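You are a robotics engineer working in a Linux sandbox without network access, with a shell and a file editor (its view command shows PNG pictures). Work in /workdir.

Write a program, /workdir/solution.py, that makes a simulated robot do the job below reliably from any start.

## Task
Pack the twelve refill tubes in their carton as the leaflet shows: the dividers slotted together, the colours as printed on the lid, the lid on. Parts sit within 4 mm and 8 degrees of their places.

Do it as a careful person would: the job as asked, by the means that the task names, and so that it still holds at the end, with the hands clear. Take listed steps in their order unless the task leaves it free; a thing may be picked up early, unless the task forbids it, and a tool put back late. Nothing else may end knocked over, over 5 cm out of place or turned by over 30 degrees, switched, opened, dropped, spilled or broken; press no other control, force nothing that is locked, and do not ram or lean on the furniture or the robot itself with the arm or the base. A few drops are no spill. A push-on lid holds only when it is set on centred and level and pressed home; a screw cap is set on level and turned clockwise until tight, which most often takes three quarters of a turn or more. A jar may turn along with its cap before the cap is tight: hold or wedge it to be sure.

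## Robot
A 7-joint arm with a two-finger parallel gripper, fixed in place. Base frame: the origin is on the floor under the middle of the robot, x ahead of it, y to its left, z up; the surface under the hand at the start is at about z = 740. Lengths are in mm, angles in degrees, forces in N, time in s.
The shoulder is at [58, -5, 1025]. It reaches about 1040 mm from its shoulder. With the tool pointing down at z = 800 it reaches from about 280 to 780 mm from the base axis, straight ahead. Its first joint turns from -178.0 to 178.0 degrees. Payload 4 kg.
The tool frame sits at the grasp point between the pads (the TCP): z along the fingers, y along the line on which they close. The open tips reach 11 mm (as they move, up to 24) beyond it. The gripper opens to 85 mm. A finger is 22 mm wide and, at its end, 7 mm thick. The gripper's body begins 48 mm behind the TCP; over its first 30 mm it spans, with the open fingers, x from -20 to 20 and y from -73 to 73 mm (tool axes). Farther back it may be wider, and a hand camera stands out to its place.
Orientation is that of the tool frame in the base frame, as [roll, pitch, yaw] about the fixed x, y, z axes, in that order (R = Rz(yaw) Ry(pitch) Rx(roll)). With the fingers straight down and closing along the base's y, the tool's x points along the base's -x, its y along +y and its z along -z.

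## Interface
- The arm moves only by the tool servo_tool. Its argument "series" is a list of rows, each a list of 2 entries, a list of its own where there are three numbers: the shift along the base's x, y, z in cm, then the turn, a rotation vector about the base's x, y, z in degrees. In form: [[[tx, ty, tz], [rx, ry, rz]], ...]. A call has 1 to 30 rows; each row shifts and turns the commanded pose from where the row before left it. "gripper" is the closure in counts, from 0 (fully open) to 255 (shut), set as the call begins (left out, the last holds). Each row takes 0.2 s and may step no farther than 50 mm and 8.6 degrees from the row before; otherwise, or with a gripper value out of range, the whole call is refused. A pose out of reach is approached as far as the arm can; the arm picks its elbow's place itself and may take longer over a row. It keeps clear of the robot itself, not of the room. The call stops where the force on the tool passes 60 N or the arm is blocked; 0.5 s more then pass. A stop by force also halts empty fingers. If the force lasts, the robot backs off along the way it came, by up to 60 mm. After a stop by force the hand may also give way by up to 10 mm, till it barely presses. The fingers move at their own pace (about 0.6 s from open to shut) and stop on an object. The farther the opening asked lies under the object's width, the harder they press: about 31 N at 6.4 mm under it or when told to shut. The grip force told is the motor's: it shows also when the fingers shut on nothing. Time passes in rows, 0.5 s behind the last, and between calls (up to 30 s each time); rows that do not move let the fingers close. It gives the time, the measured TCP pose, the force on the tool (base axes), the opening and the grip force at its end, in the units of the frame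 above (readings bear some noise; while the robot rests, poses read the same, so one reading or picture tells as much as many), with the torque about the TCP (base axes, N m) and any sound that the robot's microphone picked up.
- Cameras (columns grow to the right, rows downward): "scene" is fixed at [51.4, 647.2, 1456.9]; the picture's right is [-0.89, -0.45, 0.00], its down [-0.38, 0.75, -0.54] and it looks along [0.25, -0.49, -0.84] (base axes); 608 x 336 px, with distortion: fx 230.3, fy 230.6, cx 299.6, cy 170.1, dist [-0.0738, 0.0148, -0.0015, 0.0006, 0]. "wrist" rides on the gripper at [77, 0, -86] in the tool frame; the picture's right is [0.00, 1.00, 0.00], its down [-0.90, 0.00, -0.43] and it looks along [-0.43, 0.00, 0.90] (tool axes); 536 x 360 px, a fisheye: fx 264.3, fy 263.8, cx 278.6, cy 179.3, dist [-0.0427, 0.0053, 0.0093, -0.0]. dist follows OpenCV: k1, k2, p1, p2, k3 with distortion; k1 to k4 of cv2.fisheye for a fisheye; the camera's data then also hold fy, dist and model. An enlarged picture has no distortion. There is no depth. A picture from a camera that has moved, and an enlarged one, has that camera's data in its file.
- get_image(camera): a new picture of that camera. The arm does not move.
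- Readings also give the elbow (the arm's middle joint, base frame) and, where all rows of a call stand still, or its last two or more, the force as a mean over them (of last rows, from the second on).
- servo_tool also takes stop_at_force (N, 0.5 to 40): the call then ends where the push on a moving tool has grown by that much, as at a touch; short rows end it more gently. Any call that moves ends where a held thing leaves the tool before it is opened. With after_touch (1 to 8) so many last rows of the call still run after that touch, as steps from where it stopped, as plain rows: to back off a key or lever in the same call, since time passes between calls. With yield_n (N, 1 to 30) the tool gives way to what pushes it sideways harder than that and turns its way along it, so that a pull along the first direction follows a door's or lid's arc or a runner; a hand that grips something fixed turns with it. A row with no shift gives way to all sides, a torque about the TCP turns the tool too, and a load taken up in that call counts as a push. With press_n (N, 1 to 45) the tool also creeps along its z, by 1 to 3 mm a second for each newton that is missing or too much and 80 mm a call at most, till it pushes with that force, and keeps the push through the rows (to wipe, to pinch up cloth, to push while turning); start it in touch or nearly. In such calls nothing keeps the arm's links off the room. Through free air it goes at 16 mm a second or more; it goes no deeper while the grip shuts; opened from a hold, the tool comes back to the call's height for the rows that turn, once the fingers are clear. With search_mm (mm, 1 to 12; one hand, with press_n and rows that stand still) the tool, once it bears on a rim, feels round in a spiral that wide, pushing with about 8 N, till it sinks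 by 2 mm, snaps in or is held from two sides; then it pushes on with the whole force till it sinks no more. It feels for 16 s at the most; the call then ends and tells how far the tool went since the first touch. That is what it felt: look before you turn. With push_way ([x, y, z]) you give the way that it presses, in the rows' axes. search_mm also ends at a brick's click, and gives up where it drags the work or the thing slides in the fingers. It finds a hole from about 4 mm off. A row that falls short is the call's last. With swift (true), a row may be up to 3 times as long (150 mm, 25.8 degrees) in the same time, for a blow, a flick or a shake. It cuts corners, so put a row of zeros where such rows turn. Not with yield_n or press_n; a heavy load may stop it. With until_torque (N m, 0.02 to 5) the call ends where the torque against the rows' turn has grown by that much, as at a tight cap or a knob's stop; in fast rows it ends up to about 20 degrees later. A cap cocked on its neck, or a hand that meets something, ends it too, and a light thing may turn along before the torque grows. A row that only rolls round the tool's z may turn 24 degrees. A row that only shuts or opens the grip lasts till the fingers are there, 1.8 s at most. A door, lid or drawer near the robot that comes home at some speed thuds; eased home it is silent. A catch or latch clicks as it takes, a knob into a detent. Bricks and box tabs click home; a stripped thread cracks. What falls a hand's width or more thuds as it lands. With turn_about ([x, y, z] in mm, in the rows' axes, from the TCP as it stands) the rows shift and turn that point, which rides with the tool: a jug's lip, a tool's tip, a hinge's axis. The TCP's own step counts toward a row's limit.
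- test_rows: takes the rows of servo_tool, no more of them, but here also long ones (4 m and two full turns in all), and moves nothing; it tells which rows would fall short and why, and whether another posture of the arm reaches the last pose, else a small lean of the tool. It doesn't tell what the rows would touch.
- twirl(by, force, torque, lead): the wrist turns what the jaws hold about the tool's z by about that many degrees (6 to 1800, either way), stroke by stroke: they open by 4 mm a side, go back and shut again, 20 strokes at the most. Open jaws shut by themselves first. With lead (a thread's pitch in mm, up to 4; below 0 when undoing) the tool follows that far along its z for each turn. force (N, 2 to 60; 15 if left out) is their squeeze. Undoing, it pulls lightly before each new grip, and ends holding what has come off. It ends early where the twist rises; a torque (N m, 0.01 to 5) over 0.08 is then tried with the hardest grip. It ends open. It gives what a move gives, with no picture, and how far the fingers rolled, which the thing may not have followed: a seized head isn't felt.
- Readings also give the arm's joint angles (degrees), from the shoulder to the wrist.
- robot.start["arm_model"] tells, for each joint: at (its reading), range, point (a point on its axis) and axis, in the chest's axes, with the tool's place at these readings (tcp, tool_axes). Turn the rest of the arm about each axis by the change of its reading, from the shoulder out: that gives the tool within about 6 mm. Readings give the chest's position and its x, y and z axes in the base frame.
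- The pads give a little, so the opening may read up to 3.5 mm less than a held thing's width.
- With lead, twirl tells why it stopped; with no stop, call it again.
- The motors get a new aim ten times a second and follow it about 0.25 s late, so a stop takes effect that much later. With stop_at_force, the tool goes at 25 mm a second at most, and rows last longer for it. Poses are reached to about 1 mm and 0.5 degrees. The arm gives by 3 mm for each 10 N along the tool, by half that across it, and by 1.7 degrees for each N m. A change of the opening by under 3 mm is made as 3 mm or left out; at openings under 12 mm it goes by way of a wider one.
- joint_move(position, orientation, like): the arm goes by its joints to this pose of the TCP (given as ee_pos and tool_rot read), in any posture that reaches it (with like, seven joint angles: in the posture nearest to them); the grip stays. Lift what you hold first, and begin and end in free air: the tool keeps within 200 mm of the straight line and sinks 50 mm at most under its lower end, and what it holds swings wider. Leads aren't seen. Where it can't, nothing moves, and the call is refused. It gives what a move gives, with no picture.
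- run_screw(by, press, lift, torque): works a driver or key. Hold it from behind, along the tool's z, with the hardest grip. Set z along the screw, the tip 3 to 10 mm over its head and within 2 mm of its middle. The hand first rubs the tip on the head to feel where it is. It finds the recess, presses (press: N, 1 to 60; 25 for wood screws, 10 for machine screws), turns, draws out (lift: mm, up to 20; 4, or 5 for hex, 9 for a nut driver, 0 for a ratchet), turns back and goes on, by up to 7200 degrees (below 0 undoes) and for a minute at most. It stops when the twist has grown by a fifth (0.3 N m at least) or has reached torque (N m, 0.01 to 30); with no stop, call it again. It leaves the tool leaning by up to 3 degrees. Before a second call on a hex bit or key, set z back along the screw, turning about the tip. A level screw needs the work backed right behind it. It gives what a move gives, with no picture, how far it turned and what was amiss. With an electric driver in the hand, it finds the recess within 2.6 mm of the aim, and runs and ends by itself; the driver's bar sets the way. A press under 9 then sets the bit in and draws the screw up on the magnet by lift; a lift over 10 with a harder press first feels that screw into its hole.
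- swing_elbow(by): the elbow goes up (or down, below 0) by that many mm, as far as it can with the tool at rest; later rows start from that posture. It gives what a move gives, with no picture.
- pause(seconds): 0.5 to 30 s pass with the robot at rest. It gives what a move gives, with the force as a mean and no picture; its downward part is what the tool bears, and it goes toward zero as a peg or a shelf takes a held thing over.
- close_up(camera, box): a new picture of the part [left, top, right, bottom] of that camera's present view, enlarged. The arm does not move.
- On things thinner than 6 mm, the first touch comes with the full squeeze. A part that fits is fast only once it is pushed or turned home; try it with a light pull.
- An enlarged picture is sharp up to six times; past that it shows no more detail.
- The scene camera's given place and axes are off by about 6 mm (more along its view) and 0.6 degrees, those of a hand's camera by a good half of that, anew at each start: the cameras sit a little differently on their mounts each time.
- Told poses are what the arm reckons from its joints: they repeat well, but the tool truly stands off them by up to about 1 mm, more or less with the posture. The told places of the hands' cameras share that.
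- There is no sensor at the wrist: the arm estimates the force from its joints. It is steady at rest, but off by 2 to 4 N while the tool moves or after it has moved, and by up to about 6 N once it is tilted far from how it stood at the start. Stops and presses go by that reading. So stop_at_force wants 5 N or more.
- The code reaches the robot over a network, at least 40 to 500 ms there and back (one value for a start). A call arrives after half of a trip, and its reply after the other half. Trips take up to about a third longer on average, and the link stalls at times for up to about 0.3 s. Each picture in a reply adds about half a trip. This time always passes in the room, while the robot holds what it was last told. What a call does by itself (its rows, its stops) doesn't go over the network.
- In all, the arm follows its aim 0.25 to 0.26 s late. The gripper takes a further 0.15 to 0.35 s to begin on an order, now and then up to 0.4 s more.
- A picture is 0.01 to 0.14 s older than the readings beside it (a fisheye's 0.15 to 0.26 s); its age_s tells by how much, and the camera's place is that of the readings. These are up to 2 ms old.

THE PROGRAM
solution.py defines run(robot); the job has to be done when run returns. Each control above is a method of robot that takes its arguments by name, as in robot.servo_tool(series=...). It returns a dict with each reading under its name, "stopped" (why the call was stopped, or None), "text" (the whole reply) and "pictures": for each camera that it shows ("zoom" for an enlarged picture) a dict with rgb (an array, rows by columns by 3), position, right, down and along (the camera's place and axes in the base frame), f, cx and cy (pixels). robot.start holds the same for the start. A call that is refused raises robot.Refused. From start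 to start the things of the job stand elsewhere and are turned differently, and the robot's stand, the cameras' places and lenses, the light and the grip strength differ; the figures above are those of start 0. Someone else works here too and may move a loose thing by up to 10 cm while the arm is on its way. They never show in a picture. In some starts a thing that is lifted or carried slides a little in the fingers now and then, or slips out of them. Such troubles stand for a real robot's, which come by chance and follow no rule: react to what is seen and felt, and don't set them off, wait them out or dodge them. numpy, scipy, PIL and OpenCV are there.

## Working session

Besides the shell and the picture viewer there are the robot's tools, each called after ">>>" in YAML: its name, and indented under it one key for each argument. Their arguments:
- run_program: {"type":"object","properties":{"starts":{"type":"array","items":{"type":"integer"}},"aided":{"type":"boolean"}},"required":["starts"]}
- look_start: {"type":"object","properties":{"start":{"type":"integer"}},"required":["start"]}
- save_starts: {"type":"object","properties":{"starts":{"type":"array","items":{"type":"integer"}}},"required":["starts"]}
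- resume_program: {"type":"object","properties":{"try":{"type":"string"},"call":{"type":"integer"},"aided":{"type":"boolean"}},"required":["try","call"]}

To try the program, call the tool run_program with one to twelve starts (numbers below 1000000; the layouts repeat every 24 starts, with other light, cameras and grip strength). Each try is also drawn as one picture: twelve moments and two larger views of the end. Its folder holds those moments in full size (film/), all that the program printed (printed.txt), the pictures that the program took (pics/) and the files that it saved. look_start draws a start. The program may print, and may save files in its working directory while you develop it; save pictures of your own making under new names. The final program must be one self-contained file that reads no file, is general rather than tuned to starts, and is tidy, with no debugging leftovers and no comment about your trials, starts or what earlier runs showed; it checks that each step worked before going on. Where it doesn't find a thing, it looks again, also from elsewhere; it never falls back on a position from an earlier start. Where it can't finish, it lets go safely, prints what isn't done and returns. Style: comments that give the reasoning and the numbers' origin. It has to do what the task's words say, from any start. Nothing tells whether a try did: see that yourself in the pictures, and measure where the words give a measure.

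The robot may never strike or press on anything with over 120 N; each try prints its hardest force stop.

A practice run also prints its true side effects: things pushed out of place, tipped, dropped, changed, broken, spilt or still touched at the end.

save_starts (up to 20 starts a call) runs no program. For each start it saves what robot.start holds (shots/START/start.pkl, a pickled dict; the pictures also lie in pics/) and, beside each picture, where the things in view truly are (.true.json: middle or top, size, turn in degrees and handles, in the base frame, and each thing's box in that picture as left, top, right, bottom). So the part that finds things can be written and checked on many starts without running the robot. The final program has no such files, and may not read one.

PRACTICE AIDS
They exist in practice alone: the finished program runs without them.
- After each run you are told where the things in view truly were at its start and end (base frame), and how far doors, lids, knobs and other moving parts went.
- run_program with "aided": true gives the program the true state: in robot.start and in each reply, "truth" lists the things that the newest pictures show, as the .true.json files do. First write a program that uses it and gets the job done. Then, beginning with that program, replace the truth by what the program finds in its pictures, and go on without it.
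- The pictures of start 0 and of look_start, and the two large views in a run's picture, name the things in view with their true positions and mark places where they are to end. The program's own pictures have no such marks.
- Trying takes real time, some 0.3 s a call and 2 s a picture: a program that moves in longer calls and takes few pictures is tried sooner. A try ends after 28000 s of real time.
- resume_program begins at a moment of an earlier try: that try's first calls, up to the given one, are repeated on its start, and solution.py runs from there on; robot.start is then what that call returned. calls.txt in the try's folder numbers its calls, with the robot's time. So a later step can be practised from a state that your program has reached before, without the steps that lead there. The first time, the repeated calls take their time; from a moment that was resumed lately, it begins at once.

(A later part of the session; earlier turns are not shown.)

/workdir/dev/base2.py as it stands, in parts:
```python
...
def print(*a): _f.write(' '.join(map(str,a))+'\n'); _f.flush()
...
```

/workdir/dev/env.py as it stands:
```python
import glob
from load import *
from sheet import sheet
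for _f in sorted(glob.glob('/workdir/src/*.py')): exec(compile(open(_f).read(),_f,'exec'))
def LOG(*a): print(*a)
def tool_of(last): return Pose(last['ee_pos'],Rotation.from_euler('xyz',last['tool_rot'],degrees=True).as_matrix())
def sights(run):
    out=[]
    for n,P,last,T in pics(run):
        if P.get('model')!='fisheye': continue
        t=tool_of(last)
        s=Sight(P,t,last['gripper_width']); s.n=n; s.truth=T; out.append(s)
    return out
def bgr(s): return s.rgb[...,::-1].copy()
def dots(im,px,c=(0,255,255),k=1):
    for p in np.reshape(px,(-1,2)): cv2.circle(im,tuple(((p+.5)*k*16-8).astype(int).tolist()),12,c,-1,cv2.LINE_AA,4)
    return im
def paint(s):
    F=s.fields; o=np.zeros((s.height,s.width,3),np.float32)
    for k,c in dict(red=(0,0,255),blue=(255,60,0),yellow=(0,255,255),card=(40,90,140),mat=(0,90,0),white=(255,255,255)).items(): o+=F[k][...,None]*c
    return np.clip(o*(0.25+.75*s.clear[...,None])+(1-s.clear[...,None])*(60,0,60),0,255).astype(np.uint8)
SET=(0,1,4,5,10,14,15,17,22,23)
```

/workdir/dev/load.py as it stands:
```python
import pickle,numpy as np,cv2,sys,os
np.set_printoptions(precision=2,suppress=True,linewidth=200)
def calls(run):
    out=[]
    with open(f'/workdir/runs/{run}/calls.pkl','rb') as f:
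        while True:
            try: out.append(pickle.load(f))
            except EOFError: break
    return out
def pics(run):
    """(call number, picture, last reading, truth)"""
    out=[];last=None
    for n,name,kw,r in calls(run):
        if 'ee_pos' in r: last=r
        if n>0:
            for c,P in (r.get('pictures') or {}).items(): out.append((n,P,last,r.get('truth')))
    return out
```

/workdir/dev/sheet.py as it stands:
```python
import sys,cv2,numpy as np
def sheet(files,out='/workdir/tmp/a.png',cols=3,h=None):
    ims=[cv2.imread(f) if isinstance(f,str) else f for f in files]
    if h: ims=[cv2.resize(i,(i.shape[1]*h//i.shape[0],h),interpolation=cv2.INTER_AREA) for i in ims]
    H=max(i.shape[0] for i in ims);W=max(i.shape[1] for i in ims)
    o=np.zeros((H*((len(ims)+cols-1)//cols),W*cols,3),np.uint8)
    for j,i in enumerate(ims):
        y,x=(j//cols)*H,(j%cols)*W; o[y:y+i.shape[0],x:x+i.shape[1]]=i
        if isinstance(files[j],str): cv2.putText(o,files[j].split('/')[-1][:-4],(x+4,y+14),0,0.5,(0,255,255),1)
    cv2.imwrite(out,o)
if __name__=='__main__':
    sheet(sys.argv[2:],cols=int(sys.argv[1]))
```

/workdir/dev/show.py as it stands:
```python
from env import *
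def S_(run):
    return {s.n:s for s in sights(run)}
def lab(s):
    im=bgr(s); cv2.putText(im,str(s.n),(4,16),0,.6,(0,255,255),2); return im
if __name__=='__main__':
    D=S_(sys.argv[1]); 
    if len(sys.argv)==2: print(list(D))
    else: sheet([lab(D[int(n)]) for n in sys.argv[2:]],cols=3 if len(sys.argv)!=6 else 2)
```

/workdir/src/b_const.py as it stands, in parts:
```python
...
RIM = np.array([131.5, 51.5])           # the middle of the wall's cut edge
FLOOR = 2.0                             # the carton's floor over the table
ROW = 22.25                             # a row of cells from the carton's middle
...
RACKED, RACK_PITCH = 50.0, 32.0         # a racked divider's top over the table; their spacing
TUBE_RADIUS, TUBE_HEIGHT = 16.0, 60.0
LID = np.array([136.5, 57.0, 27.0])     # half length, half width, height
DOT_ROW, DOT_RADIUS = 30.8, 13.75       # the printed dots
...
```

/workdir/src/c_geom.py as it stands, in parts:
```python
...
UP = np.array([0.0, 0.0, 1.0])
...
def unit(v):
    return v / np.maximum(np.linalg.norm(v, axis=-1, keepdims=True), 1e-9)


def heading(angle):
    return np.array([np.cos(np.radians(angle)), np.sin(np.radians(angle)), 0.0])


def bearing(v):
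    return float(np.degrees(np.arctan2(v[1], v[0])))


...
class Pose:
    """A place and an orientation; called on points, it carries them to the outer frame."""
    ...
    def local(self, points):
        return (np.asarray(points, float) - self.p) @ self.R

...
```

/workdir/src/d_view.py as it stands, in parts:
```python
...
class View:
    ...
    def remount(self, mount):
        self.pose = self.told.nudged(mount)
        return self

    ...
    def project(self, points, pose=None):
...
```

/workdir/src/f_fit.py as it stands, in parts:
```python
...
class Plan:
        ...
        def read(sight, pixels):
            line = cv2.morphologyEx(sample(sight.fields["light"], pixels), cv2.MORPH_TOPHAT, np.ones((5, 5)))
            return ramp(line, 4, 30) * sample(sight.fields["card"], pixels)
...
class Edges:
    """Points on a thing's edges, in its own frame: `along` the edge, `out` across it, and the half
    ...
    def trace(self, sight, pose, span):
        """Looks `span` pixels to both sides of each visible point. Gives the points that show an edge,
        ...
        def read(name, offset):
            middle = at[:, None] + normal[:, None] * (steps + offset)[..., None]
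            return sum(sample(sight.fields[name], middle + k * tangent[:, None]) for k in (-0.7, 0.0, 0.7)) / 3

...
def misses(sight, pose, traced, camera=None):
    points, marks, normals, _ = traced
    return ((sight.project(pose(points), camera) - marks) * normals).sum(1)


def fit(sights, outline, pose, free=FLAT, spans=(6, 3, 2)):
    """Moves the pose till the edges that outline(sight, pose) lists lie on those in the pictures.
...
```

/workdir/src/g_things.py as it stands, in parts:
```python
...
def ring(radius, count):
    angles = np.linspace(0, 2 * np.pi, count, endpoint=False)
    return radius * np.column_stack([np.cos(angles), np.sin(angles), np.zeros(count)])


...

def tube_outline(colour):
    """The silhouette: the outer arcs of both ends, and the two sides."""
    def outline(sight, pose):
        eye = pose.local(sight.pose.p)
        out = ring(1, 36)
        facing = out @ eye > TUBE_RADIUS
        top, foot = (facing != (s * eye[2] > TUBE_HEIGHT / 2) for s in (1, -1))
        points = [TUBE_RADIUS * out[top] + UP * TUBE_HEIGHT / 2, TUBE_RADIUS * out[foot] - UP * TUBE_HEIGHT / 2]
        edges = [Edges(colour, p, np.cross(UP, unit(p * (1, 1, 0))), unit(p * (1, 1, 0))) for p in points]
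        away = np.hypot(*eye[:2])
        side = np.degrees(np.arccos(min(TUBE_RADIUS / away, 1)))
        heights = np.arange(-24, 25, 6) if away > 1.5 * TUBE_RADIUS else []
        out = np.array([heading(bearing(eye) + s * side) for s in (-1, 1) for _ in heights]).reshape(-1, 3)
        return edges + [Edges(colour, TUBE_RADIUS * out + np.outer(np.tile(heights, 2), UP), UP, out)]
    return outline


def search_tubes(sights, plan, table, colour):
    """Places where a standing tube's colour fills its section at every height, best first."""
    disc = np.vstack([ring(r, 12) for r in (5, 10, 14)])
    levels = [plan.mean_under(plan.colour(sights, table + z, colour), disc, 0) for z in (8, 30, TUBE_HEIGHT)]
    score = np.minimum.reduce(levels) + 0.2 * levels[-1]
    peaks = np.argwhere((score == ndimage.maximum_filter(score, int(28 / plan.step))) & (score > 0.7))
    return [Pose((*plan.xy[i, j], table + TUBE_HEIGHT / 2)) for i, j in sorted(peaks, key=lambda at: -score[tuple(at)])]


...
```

View /workdir/tmp/a.png

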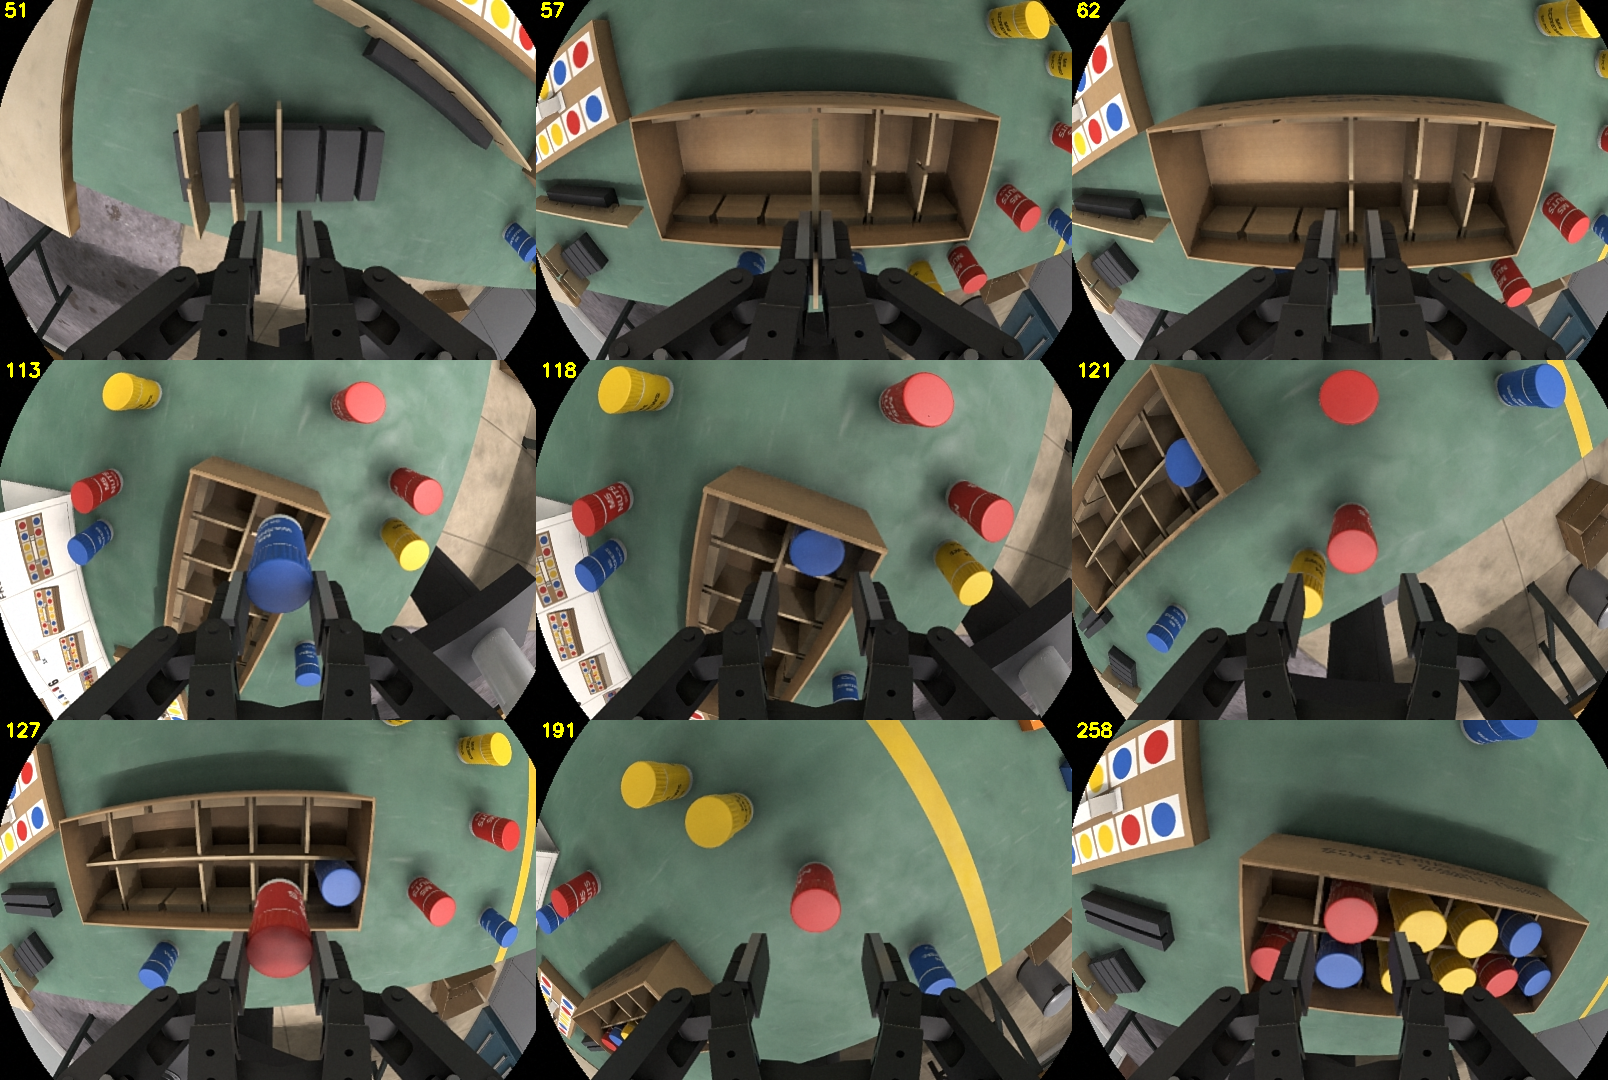

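```bash
cd /workdir/dev; cat > t7.py <<'E'
from show import *
D=S_('012_start18'); m=np.array([0.6,-0.12,-0.34,0.39,-0.23,0.06]); [s.remount(m) for s in D.values()]
o=[]
def side(s,p,k=7):
    # picture resampled on the upright plane through the tube's axis that faces the camera
    e=s.pose.p-p; t=unit(np.cross(UP,e)); 
    X,Z=np.meshgrid(np.arange(-25,25,1/k),np.arange(75,-25,-1/k))
    P=np.array([p[0],p[1],740.5])+X[...,None]*t+Z[...,None]*UP
    return P
for n,p in ((127,(572.7,121.9)),(121,(624.7,-8.1)),(191,(685,113.1)),(113,(572.7,121.9)),(191,(732.8,185.8)),(121,(480.3,104.6))):
    s=D[n]; P=Pose((*p,740.5)); c=s.project(P((0,0,30))); k=7; x0,y0=(c-(45,45)).clip(0).astype(int)
    im=cv2.resize(bgr(s)[y0:y0+90,x0:x0+90],None,fx=k,fy=k,interpolation=cv2.INTER_CUBIC)
    for z,r,col in((60,16,(255,255,255)),(0,15,(0,0,0))): dots(im,s.project(P(ring(r,48)+UP*z))-(x0,y0),col,k)
    o.append(im)
o=[o[i] for i in (0,1,2,3,4)]
s=D[127]; o.append(cv2.resize(bgr(s)[145:271,215:341],None,fx=5,fy=5,interpolation=cv2.INTER_CUBIC))
sheet(o)
E
python3 t7.py
```

```text
(no output)
```

View /workdir/tmp/a.png

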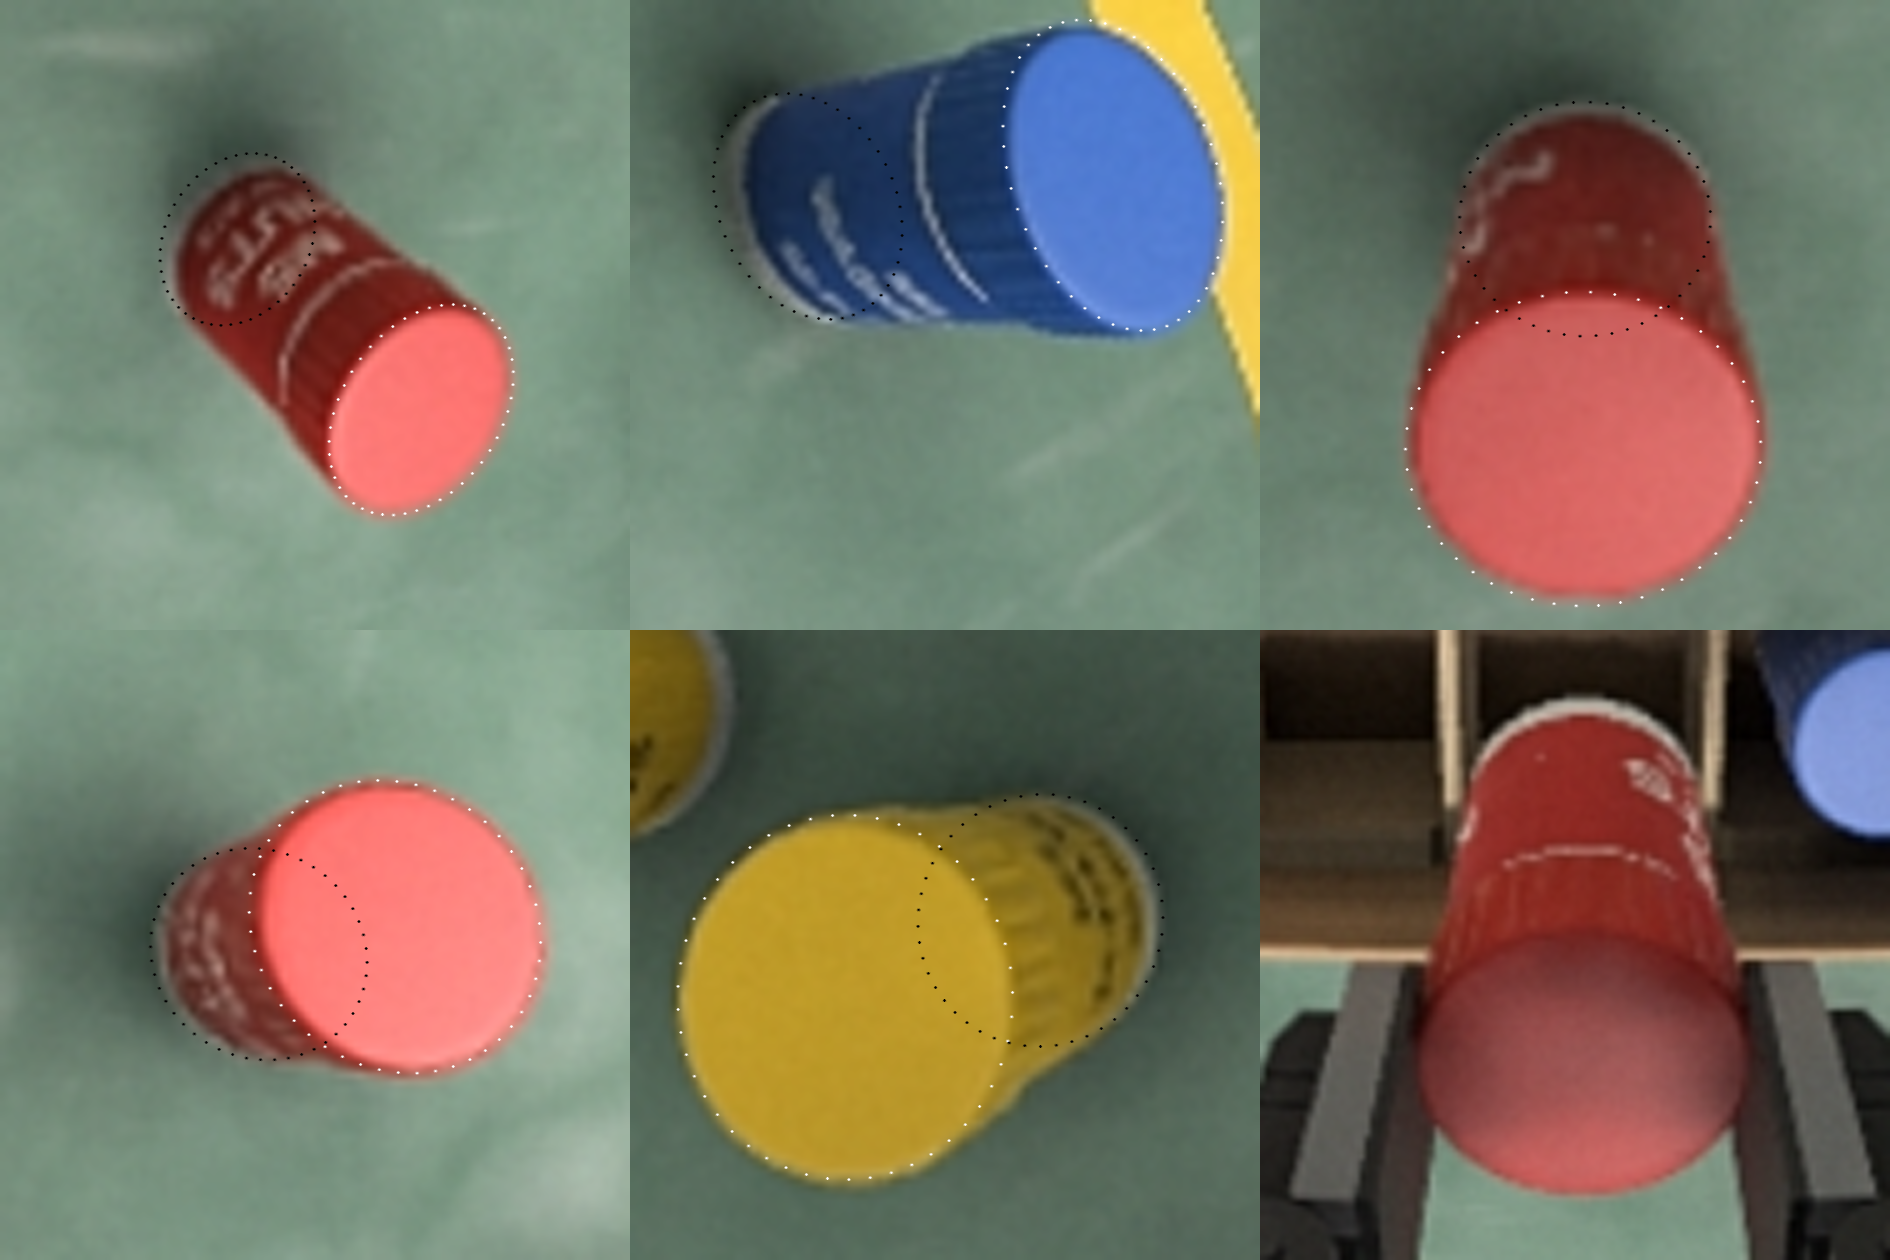

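```bash
cd /workdir && python3 - <<'E'
p='/workdir/src/g_things.py'; s=open(p).read()
a=s.index("def tube_outline"); b=s.index("def search_tubes")
s=s[:a]+'''def tube_outline(colour):
    """The coloured silhouette: the outer arcs of the cap's top and the label's foot, and the two sides."""
    def outline(sight, pose):
        eye, out, top = pose.local(sight.pose.p), ring(1, 36), TUBE_HEIGHT / 2
        edges = []
        for radius, z, end in ((TUBE_RADIUS, top - 0.5, 1), (BODY_RADIUS, LABEL - top, -1)):
            arc = out[(out @ eye > radius) != (end * (eye[2] - z) > 0)]
            edges.append(Edges(colour, radius * arc + UP * z, np.cross(UP, arc), arc))
        away = np.hypot(*eye[:2])
        side = np.degrees(np.arccos(min(TUBE_RADIUS / away, 1)))
        levels = [(TUBE_RADIUS, z) for z in (26, 22, 18)] + [(BODY_RADIUS, z) for z in (2, -4, -10, -16)]
        spots = [(r * heading(bearing(eye) + s * side), z) for s in (-1, 1) for r, z in levels if away > 40]
        points = np.array([p + UP * z for p, z in spots]).reshape(-1, 3)
        return edges + [Edges(colour, points, UP, unit(points * (1, 1, 0)))]
    return outline


'''+s[b:]
open(p,'w').write(s)
p='/workdir/src/b_const.py'; s=open(p).read()
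s=s.replace("TUBE_RADIUS, TUBE_HEIGHT = 16.0, 60.0\n","TUBE_RADIUS, TUBE_HEIGHT = 16.0, 60.0   # the cap is the widest part\nBODY_RADIUS, LABEL = 14.8, 6.0          # under the cap; the coloured label begins this high\n").replace("FLOOR = 2.0","FLOOR = 3.0")
open(p,'w').write(s)
E
cd dev; cat > t8.py <<'E'
from show import *
import env
D=S_('012_start18'); m=np.array([0.6,-0.12,-0.34,0.39,-0.23,0.06]); [s.remount(m) for s in D.values()]
S=[D[n] for n in D if n<=121]
for c,p in (('red',(572.7,121.9)),('red',(685,113)),('blue',(624.7,-8.1)),('yellow',(690.7,272.7)),('blue',(608.7,421.6)),('yellow',(434.3,135.7))):
    P=Pose((*p,770.5)); P=fit(S,lambda s,p:tube_outline(c)(s,p)[:1],P,[0,1,2],(3,2))[0]
    r=[[],[],[],[]];dz=[]
    for s in S:
        if np.linalg.norm(s.pose.p-P.p)>330: continue
        for k,e in enumerate(tube_outline(c)(s,P)):
            pts,mk,n,_=t=e.trace(s,P,4)
            if not len(pts): continue
            sc=((s.project(P(pts+unit(pts*(1,1,0))))-s.project(P(pts)))*n).sum(1); mm=-misses(s,P,t)
            if k==1:
                sz=((s.project(P(pts+UP))-s.project(P(pts)))*n).sum(1); dz+=list((mm/sz)[np.abs(sz)>.4])
            elif k==0: r[0]+=list(mm/sc)
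            else: r[2]+=list((mm/sc)[pts[:,2]>10]); r[3]+=list((mm/sc)[pts[:,2]<10])
    print(c,P.p,[round(np.median(x),2) if len(x) else None for x in (r[0],dz,r[2],r[3])])
D5=S_('012_start5'); o=[]
for s in (D[29],D[57],D[99],D5[list(D5)[11]],D5[list(D5)[14]],D5[list(D5)[26]]):
    o.append(cv2.resize(bgr(s)[0:360,238:318],None,fx=3,fy=3,interpolation=cv2.INTER_CUBIC))
sheet(o,cols=6)
E
python3 t8.py;  grep -v '^  #' ../runs/012_start5/log.txt | cut -c1-170 | sed 's/  */ /g' | sed -n 4,22p
```

```text
red [572.54 121.46 770.49] [np.float64(-0.0), np.float64(1.04), np.float64(-0.11), np.float64(-0.13)]
red [685.11 112.94 770.64] [np.float64(0.2), np.float64(1.12), np.float64(-0.09), np.float64(0.05)]
blue [624.38  -8.13 770.4 ] [np.float64(-0.23), np.float64(2.17), np.float64(-0.07), np.float64(-0.37)]
yellow [689.52 272.58 772.04] [np.float64(-0.09), np.float64(0.11), np.float64(0.59), np.float64(0.35)]
blue [609.12 422.   769.87] [np.float64(0.02), np.float64(1.28), np.float64(0.01), np.float64(0.06)]
yellow [433.94 134.74 769.85] [np.float64(0.16), np.float64(2.62), np.float64(-0.1), np.float64(-0.28)]
lid P[[605.8 485.9 767.7]|[ 0. 0. 87.5]] 0.98 0.78 ['blue', 'red', 'yellow', 'yellow', 'blue', 'red', 'red', 'blue', 'yellow', 'yellow', 'red', 'blue']
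rack P[[386.1 476.5 790.7]|[ 0. 0. 168.]] 0.80
long P[[496.1 466.5 790.7]|[ 0. 0. 98.]] 0.82
red [343.28 26.95 770.74] [0.43 0.3 0.39] [32 21 28]
red [378.76 -49.11 770.74] [0.82 0. 0.7 ] [31 0 30]
red [ 321.6 -106.54 770.74] [0.11 0.49 0.69] [ 2 17 20]
blue [483.47 -86.56 770.74] [1. 0.16 0.71] [45 10 35]
blue [ 512.78 -246.93 770.74] [0.92 0. 0.57] [70 0 36]
blue [ 566.45 -150.74 770.74] [0.98 0.18 0.71] [86 11 55]
blue [614.3 -36.05 770.74] [1. 0. 0.6] [80 0 55]
yellow [578.56 -90. 770.74] [0.97 0.03 0.73] [94 3 62]
yellow [ 653.93 -257.98 770.74] [0.82 0. 0.78] [77 0 73]
yellow [384.63 157.83 770.74] [0.89 0. 0.46] [50 0 25]
TAKE short divider P[[398.3 538.8 790.7]|[ 0. 0. 169.5]] 0.18 P[[0. 0. 7.4]|[ 0. 180. 0.]]
seen [-1.39 -0.11 0. ] -0.36 [1. 1. 1. 1.] [14 14 5 5]
PUT short divider 0.00 0 0.00
in hand [-0. -0.42 0.01] [ 0. -0. -0.32] [0.44 0. 0. 0. ] [4 0 0 0]
carton [ 0.07 -0.15 0. ] 0.01 [0.91 1. 1. 1. ] [39 23 22 24]
short 2.2
```

View /workdir/tmp/a.png

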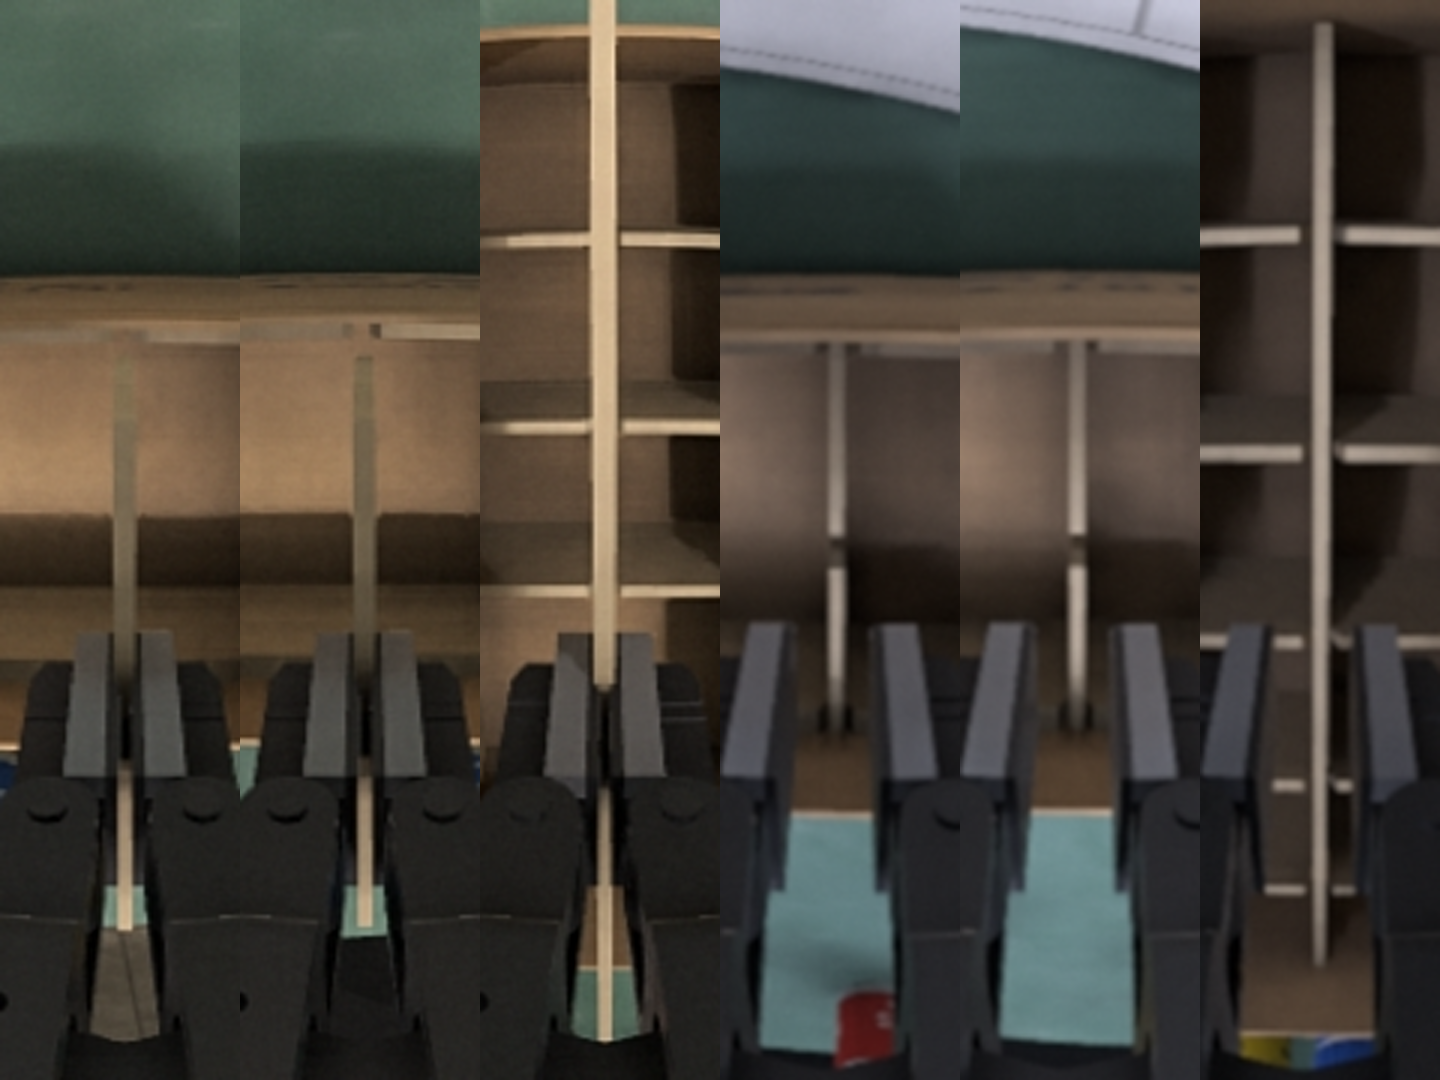

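```bash
cd /workdir; awk '/TAKE lid/{f=1} f' runs/012_start18/log.txt | grep '^  #' | cut -c1-220; grep ' grip=179' runs/012_start18/log.txt | cut -c1-120 | head -3; grep -h 'stop' runs/012_start18/log.txt | grep -o 'q .*' | cut -d' ' -f9- | sort | uniq -c | sort -rn | head
```

```text
  #273 servo 8  t606 313.6 629.5 875.7 | -179 0 141 F 0 0 0 w 38.1 g0 q 62 62 -20 35 18 83 66 
  #274 get_image wrist
  #275 servo 2  t608 315.4 629.5 876.1 | 179 0 141 F 0 0 0 w 38.1 g0 q 62 62 -20 36 18 82 66 
  #276 servo 20 stop=8.0 t613 313.4 629.8 803.8 | -179 0 141 F 0 0 0 w 38.1 g0 q 62 66 -20 42 19 74 65 
  #277 servo 1 grip=221 t614 313.4 629.6 803.9 | -179 0 141 F 0 0 0 w 16.3 g18 q 62 65 -20 42 19 74 65 
  #278 servo 8  t617 312.4 629.9 892.3 | -179 0 141 F 0 0 0 w 16.3 g18 q 63 62 -20 34 18 85 66 
  #279 servo 28  t623 384.4 189.4 913.2 | -179 0 -51 F 0 0 0 w 16.3 g19 q 49 19 25 112 -10 50 -71 
  #280 get_image wrist
  #281 servo 6  t626 471.3 320.9 891.3 | -180 0 -52 F 0 0 0 w 16.3 g18 q 50 37 21 84 -15 60 -77 
  #282 servo 2  t627 471.2 320.5 891.5 | -180 0 -52 F 0 0 0 w 16.3 g18 q 50 37 21 84 -15 60 -77 
  #283 servo 12 stop=8.0 t631 471.3 320.1 849.9 | 180 0 -52 F 0 -1 2 w 16.3 g18 q 50 40 20 87 -17 54 -76 stopped in row 12: the force on the tool changed by as much as was asked; the commanded pose now lies on the r
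  #284 servo 6 stop=25 t633 471.6 320.3 849.0 | 180 0 -52 F -4 -4 17 w 16.3 g18 q 49 40 20 87 -17 54 -76 
  #285 servo 1 grip=153 t636 471.3 320.2 849.7 | 180 0 -52 F 0 -1 0 w 34.6 g0 q 49 40 20 87 -16 54 -76 
  #286 servo 2  t637 471.3 319.9 841.7 | 180 0 -52 F 0 -1 0 w 34.6 g0 q 49 41 20 88 -17 53 -75 
  #287 get_image wrist
  #110 servo 1 grip=179 t265 391.4 212.6 814.0 | -180 0 30 F 0 -1 0 w 32.0 g26 q 36 31 6 114 -5 34 3 
  #124 servo 1 grip=179 t293 477.5 102.8 813.3 | -179 0 9 F 0 0 0 w 32.0 g25 q 20 34 10 108 -9 37 5 
  #138 servo 1 grip=179 t320 430.4 133.2 813.4 | -179 0 20 F 0 0 1 w 31.7 g24 q 25 31 8 115 -7 33 8 
     37 
      1 stopped in row 5: the held thing left the tool; the commanded pose is now the measured one
      1 stopped in row 23: the force on the tool changed by as much as was asked; the commanded pose now lies on the r
      1 stopped in row 12: the force on the tool changed by as much as was asked; the commanded pose now lies on the r
```

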